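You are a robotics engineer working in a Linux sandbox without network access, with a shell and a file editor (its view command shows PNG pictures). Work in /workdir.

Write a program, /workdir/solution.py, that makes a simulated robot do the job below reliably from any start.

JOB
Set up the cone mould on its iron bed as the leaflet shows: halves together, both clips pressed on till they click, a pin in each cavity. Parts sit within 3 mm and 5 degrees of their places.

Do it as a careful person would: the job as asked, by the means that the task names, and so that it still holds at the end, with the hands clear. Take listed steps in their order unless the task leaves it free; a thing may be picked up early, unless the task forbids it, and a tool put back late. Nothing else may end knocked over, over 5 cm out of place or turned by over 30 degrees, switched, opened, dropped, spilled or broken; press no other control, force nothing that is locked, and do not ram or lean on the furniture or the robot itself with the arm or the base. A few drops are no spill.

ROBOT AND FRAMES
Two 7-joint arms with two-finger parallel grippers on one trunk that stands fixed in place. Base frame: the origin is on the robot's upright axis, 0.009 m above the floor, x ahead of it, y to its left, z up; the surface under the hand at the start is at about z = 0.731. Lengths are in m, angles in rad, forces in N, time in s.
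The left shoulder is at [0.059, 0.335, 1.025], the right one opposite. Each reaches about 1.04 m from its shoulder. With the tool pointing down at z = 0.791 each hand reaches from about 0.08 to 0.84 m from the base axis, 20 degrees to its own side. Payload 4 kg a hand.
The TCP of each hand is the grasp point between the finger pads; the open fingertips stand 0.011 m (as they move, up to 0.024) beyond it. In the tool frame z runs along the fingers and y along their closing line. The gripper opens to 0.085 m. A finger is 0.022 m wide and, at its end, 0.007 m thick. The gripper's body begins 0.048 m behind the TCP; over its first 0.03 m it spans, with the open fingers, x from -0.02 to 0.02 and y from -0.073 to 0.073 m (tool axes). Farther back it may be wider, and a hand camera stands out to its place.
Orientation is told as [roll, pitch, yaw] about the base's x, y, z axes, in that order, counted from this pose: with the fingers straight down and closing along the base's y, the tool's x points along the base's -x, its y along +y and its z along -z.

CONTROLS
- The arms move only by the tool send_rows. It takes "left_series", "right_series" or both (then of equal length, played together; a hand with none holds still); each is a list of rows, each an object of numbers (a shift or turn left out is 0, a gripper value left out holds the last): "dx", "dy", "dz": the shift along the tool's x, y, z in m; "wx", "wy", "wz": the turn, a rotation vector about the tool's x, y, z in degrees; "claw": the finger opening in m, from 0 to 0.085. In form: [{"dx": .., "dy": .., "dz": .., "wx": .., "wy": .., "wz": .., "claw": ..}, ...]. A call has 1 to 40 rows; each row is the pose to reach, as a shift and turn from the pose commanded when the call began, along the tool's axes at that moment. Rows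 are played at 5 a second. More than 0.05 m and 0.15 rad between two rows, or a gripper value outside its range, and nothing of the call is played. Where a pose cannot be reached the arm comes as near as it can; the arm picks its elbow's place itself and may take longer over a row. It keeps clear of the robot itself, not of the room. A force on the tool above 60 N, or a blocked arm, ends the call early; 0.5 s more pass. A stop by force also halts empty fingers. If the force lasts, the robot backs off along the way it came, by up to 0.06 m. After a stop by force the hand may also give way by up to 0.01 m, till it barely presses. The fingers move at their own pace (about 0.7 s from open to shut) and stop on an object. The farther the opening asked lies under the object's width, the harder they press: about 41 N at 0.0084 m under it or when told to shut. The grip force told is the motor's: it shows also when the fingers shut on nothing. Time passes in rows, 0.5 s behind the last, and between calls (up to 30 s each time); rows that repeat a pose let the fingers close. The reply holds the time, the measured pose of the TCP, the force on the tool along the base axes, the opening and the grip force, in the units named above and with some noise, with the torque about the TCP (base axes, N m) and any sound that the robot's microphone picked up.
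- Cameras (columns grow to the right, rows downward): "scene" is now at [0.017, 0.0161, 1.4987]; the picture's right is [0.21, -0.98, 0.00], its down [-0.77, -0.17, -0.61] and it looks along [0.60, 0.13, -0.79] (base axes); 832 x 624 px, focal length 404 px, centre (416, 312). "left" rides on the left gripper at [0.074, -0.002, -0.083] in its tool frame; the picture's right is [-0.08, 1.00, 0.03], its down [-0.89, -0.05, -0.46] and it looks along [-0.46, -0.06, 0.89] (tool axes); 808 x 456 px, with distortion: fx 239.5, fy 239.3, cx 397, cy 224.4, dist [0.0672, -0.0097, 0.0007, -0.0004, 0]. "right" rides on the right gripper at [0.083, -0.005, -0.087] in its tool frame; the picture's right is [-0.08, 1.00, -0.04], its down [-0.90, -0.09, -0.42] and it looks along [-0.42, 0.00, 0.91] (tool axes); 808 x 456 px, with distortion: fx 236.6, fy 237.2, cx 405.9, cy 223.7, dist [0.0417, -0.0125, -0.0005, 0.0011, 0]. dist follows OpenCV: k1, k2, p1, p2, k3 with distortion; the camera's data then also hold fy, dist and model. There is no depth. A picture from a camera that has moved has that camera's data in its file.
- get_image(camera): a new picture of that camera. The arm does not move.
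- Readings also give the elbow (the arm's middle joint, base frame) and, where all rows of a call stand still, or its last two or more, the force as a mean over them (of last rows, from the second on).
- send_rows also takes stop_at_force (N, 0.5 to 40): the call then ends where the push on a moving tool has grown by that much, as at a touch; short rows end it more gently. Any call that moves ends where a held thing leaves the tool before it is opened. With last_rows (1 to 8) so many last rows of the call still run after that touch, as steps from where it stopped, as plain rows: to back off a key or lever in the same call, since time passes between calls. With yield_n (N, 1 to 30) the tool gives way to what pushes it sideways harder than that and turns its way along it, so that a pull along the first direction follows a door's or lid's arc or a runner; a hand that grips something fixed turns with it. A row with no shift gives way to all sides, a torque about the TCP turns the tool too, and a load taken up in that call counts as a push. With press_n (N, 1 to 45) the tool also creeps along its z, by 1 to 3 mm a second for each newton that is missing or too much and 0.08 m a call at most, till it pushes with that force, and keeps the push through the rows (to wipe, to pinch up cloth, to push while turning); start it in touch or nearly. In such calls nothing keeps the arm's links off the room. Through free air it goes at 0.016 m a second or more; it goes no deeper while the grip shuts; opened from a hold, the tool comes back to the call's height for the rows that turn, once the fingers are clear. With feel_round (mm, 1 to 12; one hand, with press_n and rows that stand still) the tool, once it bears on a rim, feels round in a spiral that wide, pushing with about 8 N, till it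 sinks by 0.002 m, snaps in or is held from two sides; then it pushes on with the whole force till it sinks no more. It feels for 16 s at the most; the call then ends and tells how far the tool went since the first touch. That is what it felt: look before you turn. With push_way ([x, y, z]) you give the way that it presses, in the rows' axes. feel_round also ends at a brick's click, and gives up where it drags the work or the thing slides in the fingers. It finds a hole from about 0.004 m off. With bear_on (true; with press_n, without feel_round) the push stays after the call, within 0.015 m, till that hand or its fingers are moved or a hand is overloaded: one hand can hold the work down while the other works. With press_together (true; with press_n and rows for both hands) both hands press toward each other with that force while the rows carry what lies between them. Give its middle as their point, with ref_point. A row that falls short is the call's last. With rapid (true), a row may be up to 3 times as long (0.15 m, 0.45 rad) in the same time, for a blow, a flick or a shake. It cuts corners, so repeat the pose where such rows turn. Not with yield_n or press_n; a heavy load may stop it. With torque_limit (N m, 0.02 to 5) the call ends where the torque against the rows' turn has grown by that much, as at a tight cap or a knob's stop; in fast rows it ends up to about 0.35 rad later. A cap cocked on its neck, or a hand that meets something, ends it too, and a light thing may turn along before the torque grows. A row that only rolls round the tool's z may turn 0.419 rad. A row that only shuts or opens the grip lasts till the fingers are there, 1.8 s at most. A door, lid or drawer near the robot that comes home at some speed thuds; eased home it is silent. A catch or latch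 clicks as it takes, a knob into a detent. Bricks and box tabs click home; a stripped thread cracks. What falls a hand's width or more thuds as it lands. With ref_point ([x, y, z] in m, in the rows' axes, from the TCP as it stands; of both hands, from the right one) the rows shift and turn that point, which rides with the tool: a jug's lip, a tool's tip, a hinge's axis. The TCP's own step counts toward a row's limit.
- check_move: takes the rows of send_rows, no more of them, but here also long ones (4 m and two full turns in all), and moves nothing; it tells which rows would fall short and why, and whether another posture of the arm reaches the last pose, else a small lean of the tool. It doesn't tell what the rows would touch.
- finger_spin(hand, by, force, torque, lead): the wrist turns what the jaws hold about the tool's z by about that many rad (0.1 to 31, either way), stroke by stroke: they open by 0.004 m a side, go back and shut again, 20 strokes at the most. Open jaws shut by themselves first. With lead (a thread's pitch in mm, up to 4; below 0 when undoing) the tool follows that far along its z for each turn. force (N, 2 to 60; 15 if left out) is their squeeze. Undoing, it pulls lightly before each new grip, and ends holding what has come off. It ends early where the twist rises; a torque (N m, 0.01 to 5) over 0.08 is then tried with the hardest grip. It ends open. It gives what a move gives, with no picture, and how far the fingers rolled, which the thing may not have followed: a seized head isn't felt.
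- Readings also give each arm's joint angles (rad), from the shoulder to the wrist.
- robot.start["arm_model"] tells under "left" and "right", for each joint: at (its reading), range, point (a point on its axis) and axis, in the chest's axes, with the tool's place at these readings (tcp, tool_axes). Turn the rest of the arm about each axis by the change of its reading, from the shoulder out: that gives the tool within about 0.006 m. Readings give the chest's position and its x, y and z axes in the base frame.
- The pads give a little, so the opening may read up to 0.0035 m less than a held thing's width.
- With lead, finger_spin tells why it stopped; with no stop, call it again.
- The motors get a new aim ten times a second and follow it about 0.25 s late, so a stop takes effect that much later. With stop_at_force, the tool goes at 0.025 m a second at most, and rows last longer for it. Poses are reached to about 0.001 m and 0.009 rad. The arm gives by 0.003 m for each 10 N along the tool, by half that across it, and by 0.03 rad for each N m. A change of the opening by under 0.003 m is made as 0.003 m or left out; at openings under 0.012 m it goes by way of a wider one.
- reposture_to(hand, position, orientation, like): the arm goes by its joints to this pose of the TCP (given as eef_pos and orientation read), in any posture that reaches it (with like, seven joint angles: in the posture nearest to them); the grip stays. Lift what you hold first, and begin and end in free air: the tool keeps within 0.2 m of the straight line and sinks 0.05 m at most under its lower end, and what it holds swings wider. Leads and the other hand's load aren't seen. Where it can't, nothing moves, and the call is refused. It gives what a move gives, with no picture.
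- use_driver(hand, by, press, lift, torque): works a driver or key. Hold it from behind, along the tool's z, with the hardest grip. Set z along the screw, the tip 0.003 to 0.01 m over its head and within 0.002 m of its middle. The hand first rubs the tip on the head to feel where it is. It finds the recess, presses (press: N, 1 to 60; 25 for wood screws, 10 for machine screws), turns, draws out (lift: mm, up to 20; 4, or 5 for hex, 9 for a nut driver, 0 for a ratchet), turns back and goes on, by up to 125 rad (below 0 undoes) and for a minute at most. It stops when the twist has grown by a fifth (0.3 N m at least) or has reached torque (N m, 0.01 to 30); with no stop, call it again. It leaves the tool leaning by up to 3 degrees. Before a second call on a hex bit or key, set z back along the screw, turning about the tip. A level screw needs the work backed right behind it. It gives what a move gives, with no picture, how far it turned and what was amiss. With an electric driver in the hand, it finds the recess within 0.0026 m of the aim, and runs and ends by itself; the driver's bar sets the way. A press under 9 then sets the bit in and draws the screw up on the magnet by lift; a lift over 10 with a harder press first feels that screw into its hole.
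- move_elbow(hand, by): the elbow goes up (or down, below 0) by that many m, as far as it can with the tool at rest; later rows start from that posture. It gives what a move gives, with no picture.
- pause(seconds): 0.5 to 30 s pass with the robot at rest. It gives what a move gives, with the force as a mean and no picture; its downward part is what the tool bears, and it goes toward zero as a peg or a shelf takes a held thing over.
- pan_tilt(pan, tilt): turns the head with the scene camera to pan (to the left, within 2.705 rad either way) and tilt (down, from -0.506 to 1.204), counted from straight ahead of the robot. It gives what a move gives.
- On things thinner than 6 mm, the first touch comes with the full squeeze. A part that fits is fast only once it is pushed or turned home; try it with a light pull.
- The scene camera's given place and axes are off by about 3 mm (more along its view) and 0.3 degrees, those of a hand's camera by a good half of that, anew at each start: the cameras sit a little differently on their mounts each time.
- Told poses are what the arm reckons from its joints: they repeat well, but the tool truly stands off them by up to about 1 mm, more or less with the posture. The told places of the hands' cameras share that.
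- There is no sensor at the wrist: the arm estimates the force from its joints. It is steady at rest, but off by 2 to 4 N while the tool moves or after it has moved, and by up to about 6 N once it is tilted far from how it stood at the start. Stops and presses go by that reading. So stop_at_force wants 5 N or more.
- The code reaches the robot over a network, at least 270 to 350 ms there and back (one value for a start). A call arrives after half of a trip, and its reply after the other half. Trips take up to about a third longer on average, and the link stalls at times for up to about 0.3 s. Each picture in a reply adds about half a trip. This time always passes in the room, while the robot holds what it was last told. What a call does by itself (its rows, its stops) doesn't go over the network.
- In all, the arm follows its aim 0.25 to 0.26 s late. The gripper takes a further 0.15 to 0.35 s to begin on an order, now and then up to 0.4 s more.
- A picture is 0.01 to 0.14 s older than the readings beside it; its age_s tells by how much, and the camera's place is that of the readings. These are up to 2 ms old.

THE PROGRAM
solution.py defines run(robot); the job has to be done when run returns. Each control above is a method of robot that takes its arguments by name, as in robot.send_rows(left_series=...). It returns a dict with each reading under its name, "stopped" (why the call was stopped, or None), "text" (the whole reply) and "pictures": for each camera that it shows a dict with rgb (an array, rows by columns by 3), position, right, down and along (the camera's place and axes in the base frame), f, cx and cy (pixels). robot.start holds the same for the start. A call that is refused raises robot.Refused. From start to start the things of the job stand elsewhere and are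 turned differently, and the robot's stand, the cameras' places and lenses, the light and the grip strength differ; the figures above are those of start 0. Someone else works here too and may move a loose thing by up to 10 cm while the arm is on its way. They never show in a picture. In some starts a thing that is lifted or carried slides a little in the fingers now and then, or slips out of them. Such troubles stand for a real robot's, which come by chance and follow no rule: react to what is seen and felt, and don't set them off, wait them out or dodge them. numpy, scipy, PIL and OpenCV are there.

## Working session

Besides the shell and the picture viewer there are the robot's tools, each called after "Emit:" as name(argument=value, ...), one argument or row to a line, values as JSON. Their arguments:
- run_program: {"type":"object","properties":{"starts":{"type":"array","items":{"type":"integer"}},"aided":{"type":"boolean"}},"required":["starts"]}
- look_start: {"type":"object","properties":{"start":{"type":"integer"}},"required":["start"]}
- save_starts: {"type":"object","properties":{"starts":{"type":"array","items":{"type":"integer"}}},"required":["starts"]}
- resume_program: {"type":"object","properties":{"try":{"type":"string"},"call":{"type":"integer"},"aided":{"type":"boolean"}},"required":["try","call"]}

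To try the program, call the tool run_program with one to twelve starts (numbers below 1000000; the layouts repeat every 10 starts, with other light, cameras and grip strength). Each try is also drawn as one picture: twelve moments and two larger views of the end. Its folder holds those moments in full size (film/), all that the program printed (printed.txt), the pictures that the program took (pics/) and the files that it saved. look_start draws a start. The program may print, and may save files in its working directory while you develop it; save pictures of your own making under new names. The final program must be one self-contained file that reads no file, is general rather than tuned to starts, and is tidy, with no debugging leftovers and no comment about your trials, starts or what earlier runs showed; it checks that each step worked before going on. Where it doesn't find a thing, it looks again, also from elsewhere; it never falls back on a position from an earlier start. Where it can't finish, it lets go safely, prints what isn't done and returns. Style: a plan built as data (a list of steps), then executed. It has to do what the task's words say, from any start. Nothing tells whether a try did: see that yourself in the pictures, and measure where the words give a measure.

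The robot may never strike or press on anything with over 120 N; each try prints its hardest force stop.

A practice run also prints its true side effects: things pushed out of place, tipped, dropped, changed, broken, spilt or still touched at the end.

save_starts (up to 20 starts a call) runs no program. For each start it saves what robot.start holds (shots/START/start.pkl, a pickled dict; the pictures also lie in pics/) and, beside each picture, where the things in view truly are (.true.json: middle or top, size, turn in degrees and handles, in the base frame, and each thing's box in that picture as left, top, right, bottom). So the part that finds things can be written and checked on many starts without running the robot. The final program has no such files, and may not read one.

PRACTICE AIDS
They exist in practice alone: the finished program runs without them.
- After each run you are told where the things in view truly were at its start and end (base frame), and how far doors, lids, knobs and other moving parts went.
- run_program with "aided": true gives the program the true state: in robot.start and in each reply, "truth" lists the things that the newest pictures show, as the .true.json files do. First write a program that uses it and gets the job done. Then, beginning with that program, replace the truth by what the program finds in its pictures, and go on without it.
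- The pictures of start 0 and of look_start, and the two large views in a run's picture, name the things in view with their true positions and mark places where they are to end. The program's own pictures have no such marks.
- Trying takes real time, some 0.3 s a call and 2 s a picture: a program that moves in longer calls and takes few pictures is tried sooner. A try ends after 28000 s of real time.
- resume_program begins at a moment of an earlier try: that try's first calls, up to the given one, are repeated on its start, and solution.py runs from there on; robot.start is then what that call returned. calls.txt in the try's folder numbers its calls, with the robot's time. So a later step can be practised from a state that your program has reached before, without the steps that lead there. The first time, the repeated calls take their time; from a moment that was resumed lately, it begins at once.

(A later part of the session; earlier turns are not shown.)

View /workdir/pics/a.png

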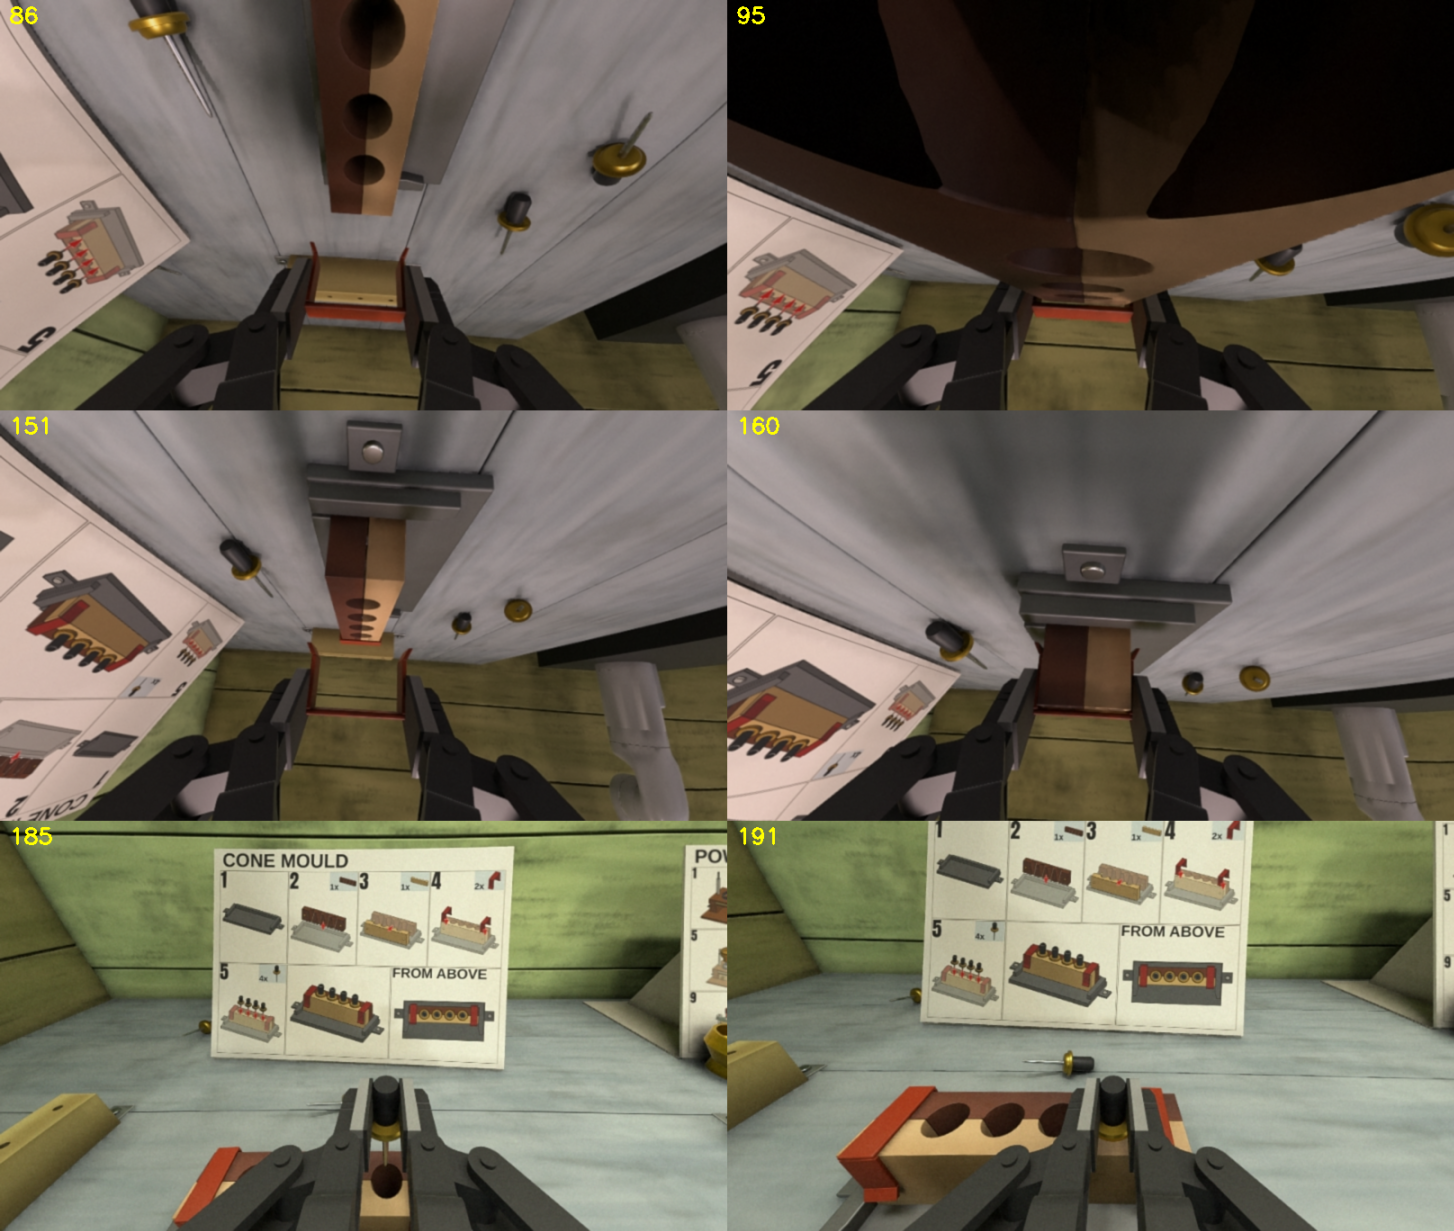

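View /workdir/runs/010_start32/film.png

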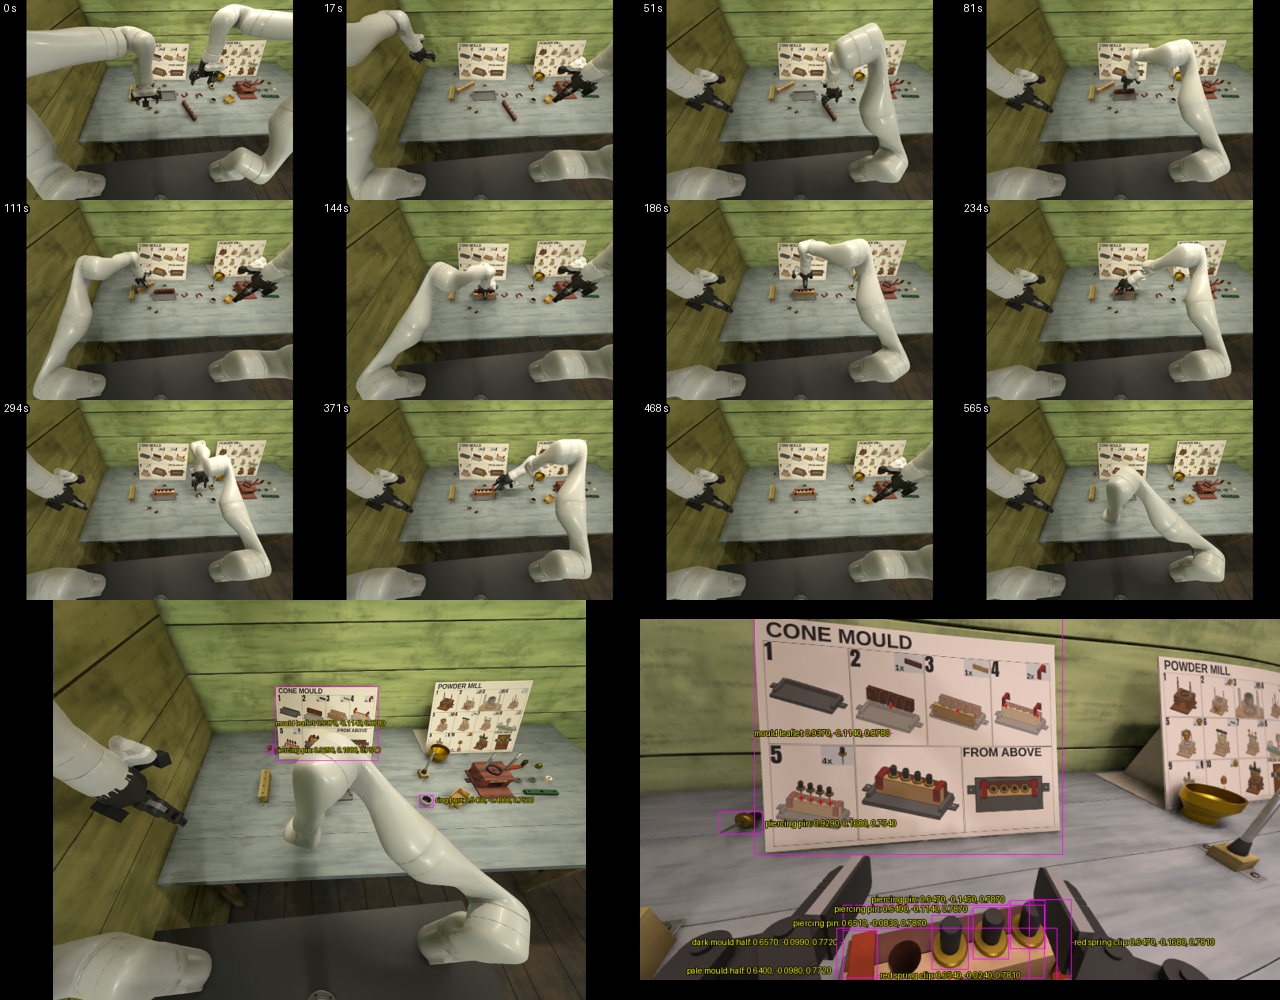

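```bash
cd /workdir && ls && ls src dev runs && wc -l src/*.py && cat src/00_head.py src/10_shapes.py
```

```text
__pycache__
dev
pics
runs
shots
solution.py
src
start0
dev:
base0.py
build.sh
bundle.py
cal6.pkl
ex1.py
ex2.py
ex3.py
ex4.py
ex5.py
ex6.py
ex7.py
ex8.py
found.pkl
lib.py
mont.py
pics.py
trace.py
x1.py
x2.py
x3.py
x4.py

runs:
002_start5
003_start15
004_start15
005_start0
005_start1
005_start2
005_start3
005_start4
005_start5
005_start6
005_start7
005_start8
005_start9
006_start20
006_start21
006_start22
006_start23
006_start24
006_start27
006_start29
007_start32
008_start32
009_start32
010_start32

src:
00_head.py
10_shapes.py
20_vision.py
30_arm.py
40_bench.py
50_space.py
60_grips.py
70_job.py
  107 src/00_head.py
  203 src/10_shapes.py
  246 src/20_vision.py
  191 src/30_arm.py
  334 src/40_bench.py
  216 src/50_space.py
  161 src/60_grips.py
  156 src/70_job.py
 1614 total
"""Set up the cone mould on its iron bed: dark half, pale half, two clips, four pins.

The parts are found by matching their shapes to pictures, grips and arm postures are chosen against
a height map of the bench, and the job is a list of steps, each with a check that it has worked.
Lengths are in metres, poses are 4 x 4 matrices in the base frame, turns are in degrees.
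"""
import copy
import itertools
from dataclasses import dataclass, field, replace
from functools import cached_property, partial

import cv2
import numpy as np
from scipy import ndimage
from scipy.spatial import ConvexHull, cKDTree
from scipy.spatial.transform import Rotation

MM = 0.001
HANDS = ("left", "right")
X, Y, Z = np.eye(3)
WIDE_OPEN = 0.085


class Setback(Exception):
    """A step did not go as planned; it may be tried again after a new look."""


class NoWay(Setback):
    """An arm cannot get to a posture; nothing has moved."""


# ---------------------------------------------------------------------------------------------
# Poses
# ---------------------------------------------------------------------------------------------

def norm(v):
    return np.linalg.norm(v, axis=-1)


def unit(v):
    return np.asarray(v) / np.maximum(norm(v), 1e-12)[..., None]


def frame(position=(0, 0, 0), axes=np.eye(3)):
    pose = np.eye(4)
    pose[:3, :3], pose[:3, 3] = axes, position
    return pose


def shift(x=0.0, y=0.0, z=0.0):
    return frame((x, y, z))


def turn(axis, degrees):
    return frame(axes=cv2.Rodrigues(unit(axis) * np.radians(degrees))[0])


def nudge(six):
    """The pose made of a shift and a rotation vector."""
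    return frame(six[:3], cv2.Rodrigues(np.array(six[3:6], float))[0])


def nudges(sixes):
    poses = np.tile(np.eye(4), (len(sixes), 1, 1))
    poses[:, :3, 3], poses[:, :3, :3] = sixes[:, :3], Rotation.from_rotvec(sixes[:, 3:6]).as_matrix()
    return poses


def enlarge(factor):
    return frame(axes=factor * np.eye(3))


def inverse(pose):
    return np.linalg.inv(pose)


def about(point, motion):
    """The motion, carried out about a point instead of the origin."""
    return frame(point) @ motion @ frame(-np.asarray(point))


def apply(pose, points):
    return np.asarray(points) @ pose[:3, :3].T + pose[:3, 3]


def apply_each(poses, points):
    return np.asarray(points) @ poses[:, :3, :3].transpose(0, 2, 1) + poses[:, None, :3, 3]


def heading(v):
    return np.degrees(np.arctan2(v[1], v[0]))


def angle(a, b):
    return np.degrees(np.arccos(np.clip(unit(a) @ unit(b), -1, 1)))


def rotvec(axes):
    return Rotation.from_matrix(axes).as_rotvec()


def blend(a, b, share):
    """The pose that lies this share of the way from a to b."""
    step = inverse(a) @ b
    return a @ nudge(share * np.r_[step[:3, 3], rotvec(step[:3, :3])])


# ---------------------------------------------------------------------------------------------
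# Shapes. Sizes are in mm for a kit of nominal size; each part's z points up once it is mounted,
# and its x runs along the mould. The bed's y points at its back fence, from the parting plane.
# ---------------------------------------------------------------------------------------------

HALF_LENGTH, HALF_THICK, HALF_HEIGHT = 170.0, 20.0, 46.0
CAVITIES = (-46.5, -15.5, 15.5, 46.5)
CLIP_SEATS = (-74.0, 74.0)
CLIP_SPAN, CLIP_BACK, PIN_HANDLE = 44.8, 2.4, 14.2
PLATE, RAIL, FENCE = 10.0, 19.3, 21.5


def box(xs, ys, zs):
    return np.array(list(itertools.product(xs, ys, zs)), float)


def ring(radius, z, count=24):
    a = np.linspace(0, 2 * np.pi, count, endpoint=False)
    return np.c_[radius * np.cos(a), radius * np.sin(a), np.full(count, z)]


def level(outline, z):
    return np.c_[outline, np.full(len(outline), z)]


def prism(outline, z0, z1):
    return np.vstack([level(outline, z0), level(outline, z1)])


def chain(points):
    return list(zip(points[:-1], points[1:]))


def loop(points):
    return list(zip(points, np.roll(points, -1, axis=0)))


def prism_edges(outline, z0, z1):
    low, high = level(outline, z0), level(outline, z1)
    return loop(low) + loop(high) + list(zip(low, high))


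def mirrored(outline):
    return [(-x, y) for x, y in reversed(outline)]


def spread(edges, spacing):
    """Evenly spaced points on the edges, and the edge's direction at each."""
    edges = np.asarray(edges).reshape(-1, 2, 3)
    along = edges[:, 1] - edges[:, 0]
    ends = np.cumsum(norm(along))
    stations = np.arange(spacing / 2, ends[-1], spacing)
    which = np.searchsorted(ends, stations)
    ways = unit(along[which])
    return edges[which, 1] - ways * (ends[which] - stations)[:, None], ways


class Shape:
    """A solid made of convex pieces, with the edges that show in a picture.

    A round solid has no fixed edges: the outlines of its pieces are used."""

    def __init__(self, pieces, edges=None, size=1.0):
        self.pieces = [np.asarray(piece, float) * size * MM for piece in pieces]
        self.edges = None if edges is None else np.asarray(edges, float) * size * MM
        self.faces = [np.unique(ConvexHull(piece).equations.round(7), axis=0) for piece in self.pieces]
        self.corners = np.vstack(self.pieces)
        self.middle = (self.corners.min(0) + self.corners.max(0)) / 2
        self.radius = norm(self.corners - self.middle).max()

    def hides(self, points, eye, grow=-0.2 * MM):
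        """Whether the solid lies between each point and the eye."""
        hidden = np.zeros(len(points), bool)
        for faces in self.faces:
            height = points @ faces[:, :3].T + faces[:, 3] - grow
            rate = (eye - points) @ faces[:, :3].T
            crossing = -height / np.where(np.abs(rate) < 1e-12, 1e-12, rate)
            enter = np.where(rate <= -1e-12, crossing, 0).max(1)
            leave = np.where(rate > -1e-12, crossing, 1).min(1)
            hidden |= np.maximum(enter, 0) < leave
        return hidden

    def outline(self, eye):
        way = unit(self.middle - eye)
        across = np.linalg.svd(way[None])[2][1:]
        edges = []
        for piece in self.pieces:
            flat = (piece - eye) @ across.T / ((piece - eye) @ way)[:, None]
            edges += loop(piece[cv2.convexHull(flat.astype(np.float32), returnPoints=False)[:, 0]])
        return edges

    def seen_edges(self, eye, spacing):
        points, ways = spread(self.outline(eye) if self.edges is None else self.edges, spacing)
        shown = ~self.hides(points, eye)
        return points[shown], ways[shown]

    @cached_property
    def skin(self):
        """Points all over the solid."""
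        edges = [edge for piece in self.pieces for face in ConvexHull(piece).simplices for edge in loop(piece[face])]
        points = np.vstack([self.corners, spread(edges, 4 * MM)[0]])
        return points[np.unique(np.rint(points / (2.5 * MM)), axis=0, return_index=True)[1]]

    def depth(self, points):
        """About how far the points lie outside the solid; below zero inside."""
        return np.min([(points @ faces[:, :3].T + faces[:, 3]).max(-1) for faces in self.faces], axis=0)


def half_shape(size, dowels):
    end, side, top = HALF_LENGTH / 2, HALF_THICK / 2, HALF_HEIGHT
    arc = np.linspace(np.pi, 0, 9)

    def rim(radius, z):
        notches = [(x + radius * np.cos(a), radius * np.sin(a) - side) for x in CAVITIES for a in arc]
        return level([(end, -side), (end, side), (-end, side), (-end, -side)] + notches, z)

    upper, lower = rim(11.0, top), rim(3.5, 0)
    uprights = [0, 1, 2, 3] + [4 + len(arc) * i + j for i in range(4) for j in (0, len(arc) - 1)]
    edges = loop(upper) + loop(lower) + [(lower[i], upper[i]) for i in uprights]
    pieces = [box((-end, end), (-side, side), (0, top))]
    if dowels:
        pieces += [box((x - 2.7, x + 2.7), (-side - 8.5, -side), (20.3, 25.7)) for x in CLIP_SEATS]
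    return Shape(pieces, edges, size)


def clip_shape(size):
    inner, outer, back, knee, foot = 20.4, CLIP_SPAN / 2, CLIP_BACK, -23.7, -30.0
    leg = [(outer, back), (outer, knee), (inner, knee), (inner, back)]
    flare = [(outer, knee), (25.8, foot), (23.7, foot), (inner, knee)]
    bridge = [(outer, back), (outer, 0), (-outer, 0), (-outer, back)]
    side = [(outer, back)] + flare + [(inner, 0)]
    order = [2, 0, 1]
    pieces = [prism(o, -8, 8)[:, order] for o in (bridge, leg, flare, mirrored(leg), mirrored(flare))]
    return Shape(pieces, np.array(prism_edges(side + mirrored(side), -8, 8))[..., order], size)


def pin_shape(size):
    grip = PIN_HANDLE / 2
    profiles = [[(grip - 2, 27.3), (grip, 25.3), (grip, 3)], [(12.9, 3), (12.9, 0)], [(10.7, 0), (9.1, -4)],
                [(2.1, -4), (1.5, -40), (0.4, -44)]]
    return Shape([np.vstack([ring(r, z) for r, z in profile]) for profile in profiles], None, size)


def bed_shape(size):
    base = [(98.8, -61.7), (98.8, 31.6), (-98.8, 31.6), (-98.8, -61.7)]
    rail = [(86.2, 30.4), (97, 30.4), (97, -46), (89.6, -46), (86.2, -32.6), (86.2, 20.3)]
    ear = [(98.8, -12), (121.6, -12), (121.6, 11.4), (98.8, 11.4)]
    pieces = [prism(base, 0, PLATE), box((-86.2, 86.2), (20.3, 30.1), (PLATE - 1, FENCE))]
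    edges = prism_edges(base, 0, PLATE)
    edges += [((-86.2, y, z), (86.2, y, z)) for y, z in ((20.3, PLATE), (20.3, FENCE), (30.1, FENCE))]
    for rail_side, ear_side in ((rail, ear), (mirrored(rail), mirrored(ear))):
        pieces += [prism(rail_side, PLATE - 1, RAIL), prism(ear_side, 0, 3.8)]
        edges += chain(level(rail_side, PLATE)) + chain(level(rail_side, RAIL)) + chain(level(ear_side, 3.8))
    return Shape(pieces, edges, size)


def rack_shape(size):
    end = 76.5 / size
    outline = [(17, -end), (17, end), (-17, end), (-17, -end)]
    return Shape([prism(outline, 0, 46), box((-10, 10), (-end - 20, end + 20), (0, 6))], prism_edges(outline, 0, 46), size)


def leaflet_face(across, up):
    """Points on the leaflet's leaning front, which stands on the x axis."""
    return np.array([(x, 0.34 * v, 0.94 * v) for x in across for v in up])


def leaflet_shape(size):
    front = leaflet_face((-200, 200), (0, 268))[[0, 1, 3, 2]]
    return Shape([np.vstack([front, box((-200, 200), (183,), (0,))])], loop(front), size)


def fingertip(opening):
    """How far the fingertips stand beyond the TCP; they swing on a link as the jaws close."""
    return np.sqrt(0.0575 ** 2 - (opening / 2 - 0.0057) ** 2) - 0.033


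def pad_shape(opening):
    """The two finger pads in the tool frame, with their straight edges."""
    tip, gap = fingertip(opening) / MM, opening / 2 / MM + 0.2
    root, pieces, edges = tip - 37.4, [], []
    for side in (1, -1):
        face, seam, back = side * gap, side * (gap + 1.55), side * (gap + 6.7)
        pieces.append(box((-11, 11), (face, back), (root, tip)))
        edges += [((x, y, tip - 5), (x, y, root + 2)) for x, y in ((-11, face), (11, seam), (11, back))]
        edges += [((-6, face, tip), (6, face, tip)), ((11, seam, root), (11, back, root)),
                  ((-11, face, root), (-11, face + 2 * side, root))]
    return Shape(pieces, edges)


def hand_boxes(opening):
    """Boxes (low corner, high corner) around fingers, links and palm, in the tool frame."""
    tip, gap = fingertip(opening) / MM, opening / 2 / MM
    finger = [((-11, gap, tip - 38), (11, gap + 7.5, tip)),
              ((-8, gap + 7, tip - 40), (8, gap + 13, tip - 10)),
              ((-20, gap + 1, tip - 54), (20, gap + 15, tip - 38)),
              ((-14, gap + 7, tip - 62), (14, gap + 32, tip - 42)),
              ((-20, min(gap, 8 + gap / 3), -95), (20, 52 + gap / 2, tip - 54))]
    other = [((low[0], -high[1], low[2]), (high[0], -low[1], high[2])) for low, high in finger]
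    palm = [((-31, -40, -95), (31, 40, -63)), ((-38, -42, -142), (38, 42, -90))]
    return np.array(finger + other + palm) * MM
```

```bash
cd /workdir && cat src/20_vision.py src/30_arm.py
```

```text
# ---------------------------------------------------------------------------------------------
# Pictures
# ---------------------------------------------------------------------------------------------

def sample(image, pixels, outside=0.0):
    """The image's values at these (column, row) places; pixels has two leading dimensions."""
    pixels = np.asarray(pixels, np.float32)
    return cv2.remap(image, pixels[..., 0], pixels[..., 1], cv2.INTER_LINEAR,
                     borderMode=cv2.BORDER_CONSTANT, borderValue=outside)


def ramp(value, low, high):
    return np.clip((value - low) / (high - low), 0, 1)


def told_pose(picture):
    axes = np.array([picture["right"], picture["down"], picture["along"]], float).T
    return frame(picture["position"], Rotation.from_matrix(axes).as_matrix())


class View:
    """A picture with its camera, and a mask of what the robot's own body leaves open."""

    def __init__(self, camera, picture, fix=np.eye(4)):
        self.camera = camera
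        self.told = told_pose(picture)
        self.pose = self.told @ fix
        self.image = cv2.GaussianBlur(np.asarray(picture["rgb"], np.float32), (0, 0), 0.6)
        self.focal = np.array([picture["f"], picture.get("fy", picture["f"])])
        self.centre = np.array([picture["cx"], picture["cy"]]) - 0.5
        self.dist = np.array(picture.get("dist", np.zeros(5)), float)
        r = np.arange(0, 1.7, 0.02)
        slope = 1 + 3 * self.dist[0] * r ** 2 + 5 * self.dist[1] * r ** 4
        self.rim = r[np.cumprod(slope > 0.6) > 0].max()
        self.open = np.zeros(self.image.shape[:2], np.uint8)
        self.open[4:-4, 4:-4] = 1
        self.tints = {}

    @property
    def eye(self):
        return self.pose[:3, 3]

    def pixels(self, local, clamp=False):
        """Pixels of points in the camera's frame. What the lens does not cover goes far outside,
        or with clamp only just outside."""
        flat = local[..., :2] / np.maximum(local[..., 2:], 1e-4)
        x, y = flat[..., 0], flat[..., 1]
        full = x * x + y * y
        inside = full < self.rim ** 2
        r2 = np.minimum(full, self.rim ** 2)
        k1, k2, p1, p2, k3 = self.dist
        gain = 1 + r2 * (k1 + r2 * (k2 + r2 * k3))
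        bent = np.stack([x * gain + inside * (2 * p1 * x * y + p2 * (r2 + 2 * x * x)),
                         y * gain + inside * (p1 * (r2 + 2 * y * y) + 2 * p2 * x * y)], -1)
        pixels = bent * self.focal + self.centre
        return np.clip(pixels, -2e4, 2e4) if clamp else np.where(inside[..., None], pixels, -1e3)

    def project(self, points, clamp=False):
        return self.pixels(apply(inverse(self.pose), points), clamp)

    def shows(self, pixels):
        height, width = self.open.shape
        spot = np.rint(pixels).astype(int)
        return self.open[np.clip(spot[..., 1], 0, height - 1), np.clip(spot[..., 0], 0, width - 1)] > 0

    def blank(self, mask, corners, margin):
        """Clear the mask where a convex solid shows."""
        local = apply(inverse(self.pose), corners)
        local = local[local[:, 2] > 0.004]
        if len(local) >= 3:
            hull = cv2.convexHull(np.rint(self.pixels(local, clamp=True)).astype(np.int32))
            cv2.fillConvexPoly(mask, hull, 0)
            cv2.polylines(mask, [hull], True, 0, 2 * margin + 1)

    def learn_tints(self, bench_points):
        """Rate each pixel from 0 to 1 for each material, by its colour against the bare bench."""
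        pixels = self.project(bench_points)
        pixels = pixels[self.shows(pixels)]
        colours = sample(self.image, pixels[None])[0] if len(pixels) > 30 else self.image[::9, ::9].reshape(-1, 3)
        warmth = np.log((colours[:, 0] + 8) / (colours[:, 2] + 8))
        bench = np.median(colours[warmth <= np.percentile(warmth, 25) + 0.15], axis=0)
        red, green, blue = cv2.split(np.log((self.image + 8) / (bench + 8)))
        light, reddish, yellowish = (red + green + blue) / 3, red - green, green - blue
        hue, warm = np.degrees(np.arctan2(yellowish, reddish)), red - blue
        self.tints = {
            "red": ramp(reddish, 0.12, 0.35) * ramp(hue, 32, 20),
            "wood": ramp(warm, 0.15, 0.35) * ramp(hue, 8, 20) * ramp(hue, 95, 82),
            "brass": ramp(warm, 0.2, 0.5) * ramp(hue, 45, 58) * ramp(hue, 100, 88),
            "black": ramp(light, -0.25, -0.75) * ramp(np.hypot(reddish, yellowish), 0.4, 0.25),
            "other": np.maximum(ramp(np.abs(light), 0.2, 0.5), ramp(np.hypot(reddish, yellowish), 0.12, 0.3)),
            "green": green,
            "paper": ramp(light + 1.5 * np.minimum(warm, 0.15), 0.0, 0.5) * ramp(warm, 0.45, 0.3),
        }

    @cached_property
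    def slopes(self):
        """Edge strength, capped, as a vector at twice the angle of the edge's normal."""
        smooth = cv2.GaussianBlur(np.log(self.image + 12), (0, 0), 0.7)
        doubled = (((cv2.Sobel(smooth, cv2.CV_32F, 1, 0) + 1j * cv2.Sobel(smooth, cv2.CV_32F, 0, 1)) / 8) ** 2).mean(2)
        doubled /= np.abs(doubled) + 0.05 ** 2
        return cv2.GaussianBlur(np.dstack([doubled.real, doubled.imag]).astype(np.float32), (0, 0), 0.7)

    def nearest_edges(self, pixels, normals, reach):
        """For each pixel, how far along its normal the best edge lies, and how strong that is."""
        steps = np.arange(-reach - 1, reach + 1.01, 0.5)
        line = pixels[:, None] + steps[:, None] * normals[:, None]
        beside = 1.2 * normals[:, None, ::-1] * (1, -1)
        profile = sum(sample(self.image, line + k * beside) for k in (-1, 0, 1)) / 3
        slope = norm(profile[:, 2:] - profile[:, :-2])
        before, peak, after, steps = slope[:, :-2], slope[:, 1:-1], slope[:, 2:], steps[2:-2]
        merit = np.where((peak >= before) & (peak > after), peak, 0)
        rows, best = np.arange(len(pixels)), (merit * np.exp(-2 * (steps / reach) ** 2)).argmax(1)
        a, b, c = before[rows, best], peak[rows, best], after[rows, best]
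        return steps[best] + 0.25 * np.clip((c - a) / np.maximum(2 * b - a - c, 1e-6), -1, 1), merit[rows, best]


@dataclass
class Match:
    """Points on a shape's edges, paired with edges in one picture."""
    points: np.ndarray
    normals: np.ndarray
    found: np.ndarray
    offsets: np.ndarray
    weights: np.ndarray


def match_edges(shape, view, in_camera, reach, screens=()):
    """Pair the shape's visible edges with the picture's. screens are solids that may hide it."""
    eye = inverse(in_camera)[:3, 3]
    spacing = 3 * norm(eye - shape.middle) / view.focal[0]
    points, ways = shape.seen_edges(eye, spacing)
    pixels = view.pixels(apply(in_camera, points))
    along = view.pixels(apply(in_camera, points + 0.1 * spacing * ways)) - pixels
    keep = view.shows(pixels) & (norm(along) > 0.06) & (norm(along) < 5)
    for solid, pose in screens:
        local = inverse(pose) @ view.pose
        keep[keep] = ~solid.hides(apply(local @ in_camera, points[keep]), local[:3, 3], 0.7 * MM)
    points, pixels, normals = points[keep], pixels[keep], unit(along[keep])[:, ::-1] * (1, -1)
    if not keep.any():
        return Match(points, normals, pixels, np.zeros(0), np.zeros(0))
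    offsets, strength = view.nearest_edges(pixels, normals, reach)
    return Match(points, normals, pixels + offsets[:, None] * normals, offsets, np.clip((strength - 3) / 12, 0, 1))


@dataclass
class Fit:
    values: np.ndarray
    support: float
    count: int
    doubt: np.ndarray


def fit_edges(sights, leeway, reaches=(5, 4, 3, 2.5, 2)):
    """Find the values that lay model edges on picture edges.

    Each sight is (shape, view, place, screens), where place(values) is the shape's pose in that
    camera's frame. leeway tells how far from zero each value may be expected to lie."""
    leeway = np.asarray(leeway, float)
    scaled, identity = np.zeros(len(leeway)), np.eye(len(leeway))
    for reach in reaches:
        slopes, misses, weights = [], [], []
        for shape, view, place, screens in sights:
            pose = place(scaled * leeway)
            match = match_edges(shape, view, pose, reach, screens)
            poses = np.array([pose] + [place((scaled + 1e-3 * step) * leeway) for step in identity])
            miss = ((match.found - view.pixels(apply_each(poses, match.points), True)) * match.normals).sum(-1)
            slopes.append((miss[0] - miss[1:]).T / 1e-3)
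            misses.append(miss[0])
            weights.append(match.weights)
        slope, miss, weight = np.vstack(slopes), np.concatenate(misses), np.concatenate(weights)
        step = np.zeros(len(leeway))
        for width in (0.6 * reach, 0.4 * reach, 0.25 * reach):
            trust = weight / (1 + ((miss - slope @ step) / width) ** 2) ** 1.5
            firmness = slope.T @ (slope * trust[:, None]) + identity
            step = np.linalg.solve(firmness, slope.T @ (trust * miss) - scaled)
        scaled = scaled + step
    agreement = np.minimum(2 * weight, 1) * np.exp(-((miss - slope @ step) / 0.9) ** 2)
    return Fit(scaled * leeway, agreement.sum() / max(len(miss), 1), len(miss),
               np.sqrt(np.diag(inverse(firmness))) * leeway)


NO_EVIDENCE = 0.35


class Evidence:
    """The materials seen in several views, leaving out what known things may account for."""

    def __init__(self, views, known=()):
        self.views, self.known, self.maps = list(views), list(known), {}

    def tint_map(self, view, tint):
        if (view, tint) not in self.maps:
            clear, unlike = np.ones_like(view.open), view.open.copy()
            for thing in self.known:
                for piece in thing.shape.pieces:
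                    mask = unlike if tint in (*thing.kind.mimics, "other") else clear
                    corners = apply(thing.pose, piece)
                    view.blank(mask, np.vstack([corners, (corners + np.roll(corners, 1, 0)) / 2]), 2)
            values = view.tints[tint] - np.float32(NO_EVIDENCE)
            telling = ((unlike > 0) & ((clear > 0) | (values > 0))).astype(np.float32)
            self.maps[view, tint] = cv2.merge([values * telling, telling])
        return self.maps[view, tint]

    def at(self, tint, points):
        """From -0.5 (something else) to 1 (this material in every view) for points of shape (n, m, 3)."""
        total = sum(sample(self.tint_map(view, tint), view.project(points)) for view in self.views)
        return total[..., 0] / (total[..., 1] + 0.1 * len(self.views)) / (1 - NO_EVIDENCE)

    def merit(self, probes, poses):
        return sum(weight * self.at(tint, apply_each(poses, points)).mean(1) for tint, weight, points in probes)


def search(merit, spans, tries=1200, kept=16, rounds=7):
    """Good sets of values within plus or minus their spans, best first."""
    chance = np.random.default_rng(0)
    values = chance.uniform(-1, 1, (tries, len(spans)))
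    values[0] = 0
    values = values[np.argsort(-merit(values * spans))[:kept]]
    for scatter in np.geomspace(0.2, 0.015, rounds):
        brood = values[:, None] + scatter * chance.normal(size=(kept, 24, len(spans))) * chance.random((kept, 24, len(spans)))
        brood[:, 0] = values
        brood = np.clip(brood, -1.1, 1.1)
        merits = merit(brood.reshape(-1, len(spans)) * spans).reshape(kept, -1)
        values = brood[np.arange(kept), merits.argmax(1)]
    order = np.argsort(-merits.max(1))
    return values[order] * spans, merits.max(1)[order]


def camera_fix(views, mount):
    """How a hand's camera is off its told mount, from where the wide open pads show in its views."""
    view, pads = copy.copy(views[0]), pad_shape(WIDE_OPEN)
    view.image, view.open = np.mean([each.image for each in views], axis=0), np.ones_like(view.open)
    points, ways = pads.seen_edges(mount[:3, 3], MM)
    points, ways = apply(inverse(mount), points), ways @ mount[:3, :3]
    normals = unit(view.pixels(points + MM * ways) - view.pixels(points))[:, ::-1] * (1, -1)
    grey = cv2.GaussianBlur(np.log(view.image.mean(2) + 8), (0, 0), 1.0)
    slopes = cv2.merge([cv2.Sobel(grey, cv2.CV_32F, 1, 0), cv2.Sobel(grey, cv2.CV_32F, 0, 1)])

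    def merit(shifts):
        return np.sqrt(np.abs((sample(slopes, view.pixels(points - shifts[:, None])) * normals).sum(-1))).mean(1)

    rough = frame(search(merit, np.full(3, 6 * MM), tries=5000)[0][0])
    fit = fit_edges([(pads, view, lambda v: inverse(mount @ rough @ nudge(v)), ())], [MM] * 3 + [0.001] * 3, (2.5, 2, 1.5))
    return rough @ nudge(fit.values)


# ---------------------------------------------------------------------------------------------
# The robot
# ---------------------------------------------------------------------------------------------

DOWN = frame(axes=np.diag([-1.0, 1.0, -1.0]))


def zyz_angles(axes, bend):
    """Angles of three joints about z, y and z that give these axes; bend is the middle one's sign."""
    return np.stack([np.arctan2(bend * axes[:, 1, 2], bend * axes[:, 0, 2]),
                     bend * np.arccos(np.clip(axes[:, 2, 2], -1, 1)),
                     np.arctan2(bend * axes[:, 2, 1], -bend * axes[:, 2, 0])], 1)


class Arm:
    """Kinematics of one arm. Every method takes a stack of postures or poses."""

    def __init__(self, model, chest):
        self.range = np.array(model["range"])
        self.points = apply(chest, model["point"])
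        self.axes = unit(np.array(model["axis"]) @ chest[:3, :3].T)
        self.tool = chest @ frame(model["tcp"], Rotation.from_matrix(np.transpose(model["tool_axes"])).as_matrix())
        self.tool, self.points, self.axes = (a[0] for a in self.forward(-np.array([model["at"]])))
        self.signs = np.sign((self.axes * [Z, Y, Z, Y, Z, Y, Z]).sum(1))
        self.shoulder = self.points[1]
        self.upper, self.fore, self.hand = norm(np.diff([*self.points[1::2], self.tool[:3, 3]], axis=0))

    def forward(self, joints):
        """Tool poses, and a point on each joint's axis with that axis."""
        moved = np.tile(np.eye(4), (len(joints), 1, 1))
        points, axes = [], []
        for point, axis, by in zip(self.points, self.axes, np.transpose(joints)):
            points.append(moved[:, :3, :3] @ point + moved[:, :3, 3])
            axes.append(moved[:, :3, :3] @ axis)
            spin = np.zeros((4, 4))
            spin[:3, :3] = [[0, -axis[2], axis[1]], [axis[2], 0, -axis[0]], [-axis[1], axis[0], 0]]
            spin[:3, 3] = -spin[:3, :3] @ point
            by = by[:, None, None]
            moved = moved @ (np.eye(4) + np.sin(by) * spin + (1 - np.cos(by)) * (spin @ spin))
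        return moved @ self.tool, np.stack(points, 1), np.stack(axes, 1)

    def settle(self, joints, poses, rounds=4):
        """The nearest postures that reach the poses, and whether they do."""
        for last in np.arange(rounds + 1) == rounds:
            tools, points, axes = self.forward(joints)
            error = np.c_[poses[:, :3, 3] - tools[:, :3, 3],
                          0.3 * rotvec(poses[:, :3, :3] @ tools[:, :3, :3].transpose(0, 2, 1))]
            if last:
                return joints, norm(error) < MM
            rates = np.concatenate([np.cross(axes, tools[:, None, :3, 3] - points), 0.3 * axes], 2)
            pull = np.linalg.solve(rates.transpose(0, 2, 1) @ rates + 1e-4 * np.eye(6), error[..., None])
            joints = joints + np.clip((rates @ pull)[..., 0], -0.5, 0.5)

    def postures(self, poses, swivel, bend):
        """Postures for the poses, with the elbow swung out from upright by swivel and the wrist bent
        one way or the other, and whether each one reaches its pose."""
        wrist = poses[:, :3, 3] - self.hand * poses[:, :3, 2] - self.shoulder
        out, span = unit(wrist), np.clip(norm(wrist), 0.2, self.upper + self.fore - 0.002)
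        up = unit(Z - out * out[:, 2:])
        lean = np.radians(swivel)[:, None] * np.sign(self.shoulder[1])
        up = up * np.cos(lean) + np.cross(up, out) * np.sin(lean)
        along = (span ** 2 + self.upper ** 2 - self.fore ** 2) / (2 * span)
        elbow = out * along[:, None] + up * np.sqrt(self.upper ** 2 - along ** 2)[:, None]
        upper, fore, hinge = unit(elbow), unit(out * span[:, None] - elbow), np.cross(up, out)
        upper_axes, fore_axes = (np.stack([np.cross(hinge, v), hinge, v], 2) for v in (upper, fore))
        ahead = np.where(upper[:, 0] > -0.6 * np.abs(upper[:, 1]), 1, -1)
        at_wrist = fore_axes.transpose(0, 2, 1) @ poses[:, :3, :3] @ self.tool[:3, :3].T
        joints = np.c_[zyz_angles(upper_axes, ahead), np.arccos((upper * fore).sum(1)), zyz_angles(at_wrist, bend)]
        return self.settle(joints * self.signs, poses)

    def room(self, joints):
        """How far each posture stays from the joints' ends."""
        return np.minimum(joints - self.range[:, 0], self.range[:, 1] - joints).min(-1)

    def balls(self, joints):
        """Centres and radii of balls that enclose the links, down to the gripper's body."""
        tools, points, _ = self.forward(joints)
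        knots = [points[:, 1], points[:, 3], points[:, 5], tools[:, :3, 3] - 0.125 * tools[:, :3, 2]]
        centres, radii = [], []
        for (a, b), count, ends in zip(chain(knots), (9, 8, 7), ((0.06, 0.07), (0.07, 0.055), (0.055, 0.044))):
            centres.append(np.linspace(a, b, count, axis=1))
            radii.append(np.linspace(*ends, count))
        return np.concatenate(centres, 1), np.concatenate(radii)


class Body:
    """The robot's controls in terms of poses, and its pictures with its own body masked out."""

    def __init__(self, robot):
        self.robot, self.state = robot, dict(robot.start)
        chest = frame(self.state["chest position"], np.transpose(self.state["chest axes"]))
        self.arms = {hand: Arm(self.state["arm_model"][hand], chest) for hand in HANDS}
        self.aims = {hand: self.pose(hand) for hand in HANDS}
        self.mounts = {hand: inverse(self.pose(hand)) @ told_pose(self.state["pictures"][hand]) for hand in HANDS}
        self.fixes = {camera: np.eye(4) for camera in (*HANDS, "scene")}
        self.unsure = set()

    def pose(self, hand):
        axes = Rotation.from_euler("xyz", self.state[hand + "_orientation"]).as_matrix()
        return frame(self.state[hand + "_eef_pos"], axes) @ DOWN

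    def joints(self, hand):
        return np.array(self.state[hand + "_joint angles"])

    def opening(self, hand):
        return float(np.clip(self.state[hand + "_width"], 0, 0.086))

    def force(self, hand):
        return np.array(self.state[hand + "_contact_force"])

    def call(self, control, **arguments):
        try:
            reply = getattr(self.robot, control)(**arguments)
        except self.robot.Refused as refusal:
            raise Setback(f"{control} was refused: {refusal}") from refusal
        self.state.update(reply)
        return reply

    def rows(self, hand, poses, opening=None):
        rows = []
        for pose in poses:
            step = inverse(self.aims[hand]) @ pose
            values = np.r_[step[:3, 3], np.degrees(rotvec(step[:3, :3]))].tolist()
            rows.append(dict(zip(("dx", "dy", "dz", "wx", "wy", "wz"), values)))
            if opening is not None:
                rows[-1]["claw"] = float(np.clip(opening, 0, WIDE_OPEN))
        return rows

    def glide(self, hand, *goals, stride=0.03, opening=None, dwell=1, **options):
        """Move straight from goal to goal. Returns why the move was stopped, if it was."""
        poses = []
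        for a, b in chain([self.aims[hand], *goals]):
            step = inverse(a) @ b
            count = int(max(norm(step[:3, 3]) / stride, norm(rotvec(step[:3, :3])) / 0.13)) + 1
            poses += [blend(a, b, (i + 1) / count) for i in range(count)]
        poses += poses[-1:] * dwell
        for first in range(0, len(poses), 40):
            batch = poses[first:first + 40]
            stopped = self.call("send_rows", **{hand + "_series": self.rows(hand, batch, opening)}, **options)["stopped"]
            self.aims[hand] = batch[-1]
            at_ease = norm(self.force(hand)) < 7
            astray = at_ease and norm((batch[-1] - self.pose(hand))[:3, 3]) > 6 * MM
            if stopped or astray or (at_ease and hand in self.unsure):
                self.aims[hand] = self.pose(hand)
                self.unsure.discard(hand)
            if stopped:
                self.unsure.add(hand)
                return stopped
        return None

    def jaws(self, hand, opening):
        """Set the jaws and return the opening that they come to."""
        self.glide(hand, self.aims[hand], opening=opening, dwell=2)
        return self.opening(hand)

    def swing(self, hand, joints):
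        """Go to a posture by the joints."""
        pose = self.arms[hand].forward([joints])[0][0]
        angles = Rotation.from_matrix((pose @ DOWN)[:3, :3]).as_euler("xyz")
        stopped = self.call("reposture_to", hand=hand, position=pose[:3, 3].tolist(), orientation=angles.tolist(),
                            like=np.asarray(joints).tolist())["stopped"]
        self.aims[hand] = self.pose(hand) if stopped else pose
        (self.unsure.add if stopped else self.unsure.discard)(hand)
        return stopped

    def camera_box(self, hand):
        """Corners of a box around the hand's camera and its bracket, in the tool frame."""
        x, y, z = self.mounts[hand][:3, 3]
        return np.array([(0.03, y - 0.052, z - 0.04), (x + 0.024, y + 0.052, z + 0.01)])

    def look(self, camera):
        return self.view(camera, self.call("get_image", camera=camera)["pictures"][camera])

    def view(self, camera, picture):
        view = View(camera, picture, self.fixes[camera])
        ball = unit(np.vstack([ring(1, z, 12) for z in (-2, -0.6, 0, 0.6, 2)]))
        for hand in HANDS:
            boxes = list(hand_boxes(self.opening(hand)))
            centres, radii = self.arms[hand].balls([self.joints(hand)])
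            links = [centre + 1.25 * radius * ball for centre, radius in zip(centres[0], radii)]
            if hand == camera:
                links = links[:-8]
            else:
                boxes.append(self.camera_box(hand))
            for low, high in boxes:
                view.blank(view.open, apply(self.pose(hand), box(*np.linspace(low, high, 3).T)), 5 if hand == camera else 4)
            for a, b in chain(links):
                view.blank(view.open, np.vstack([a, b]), 2)
        return view
```

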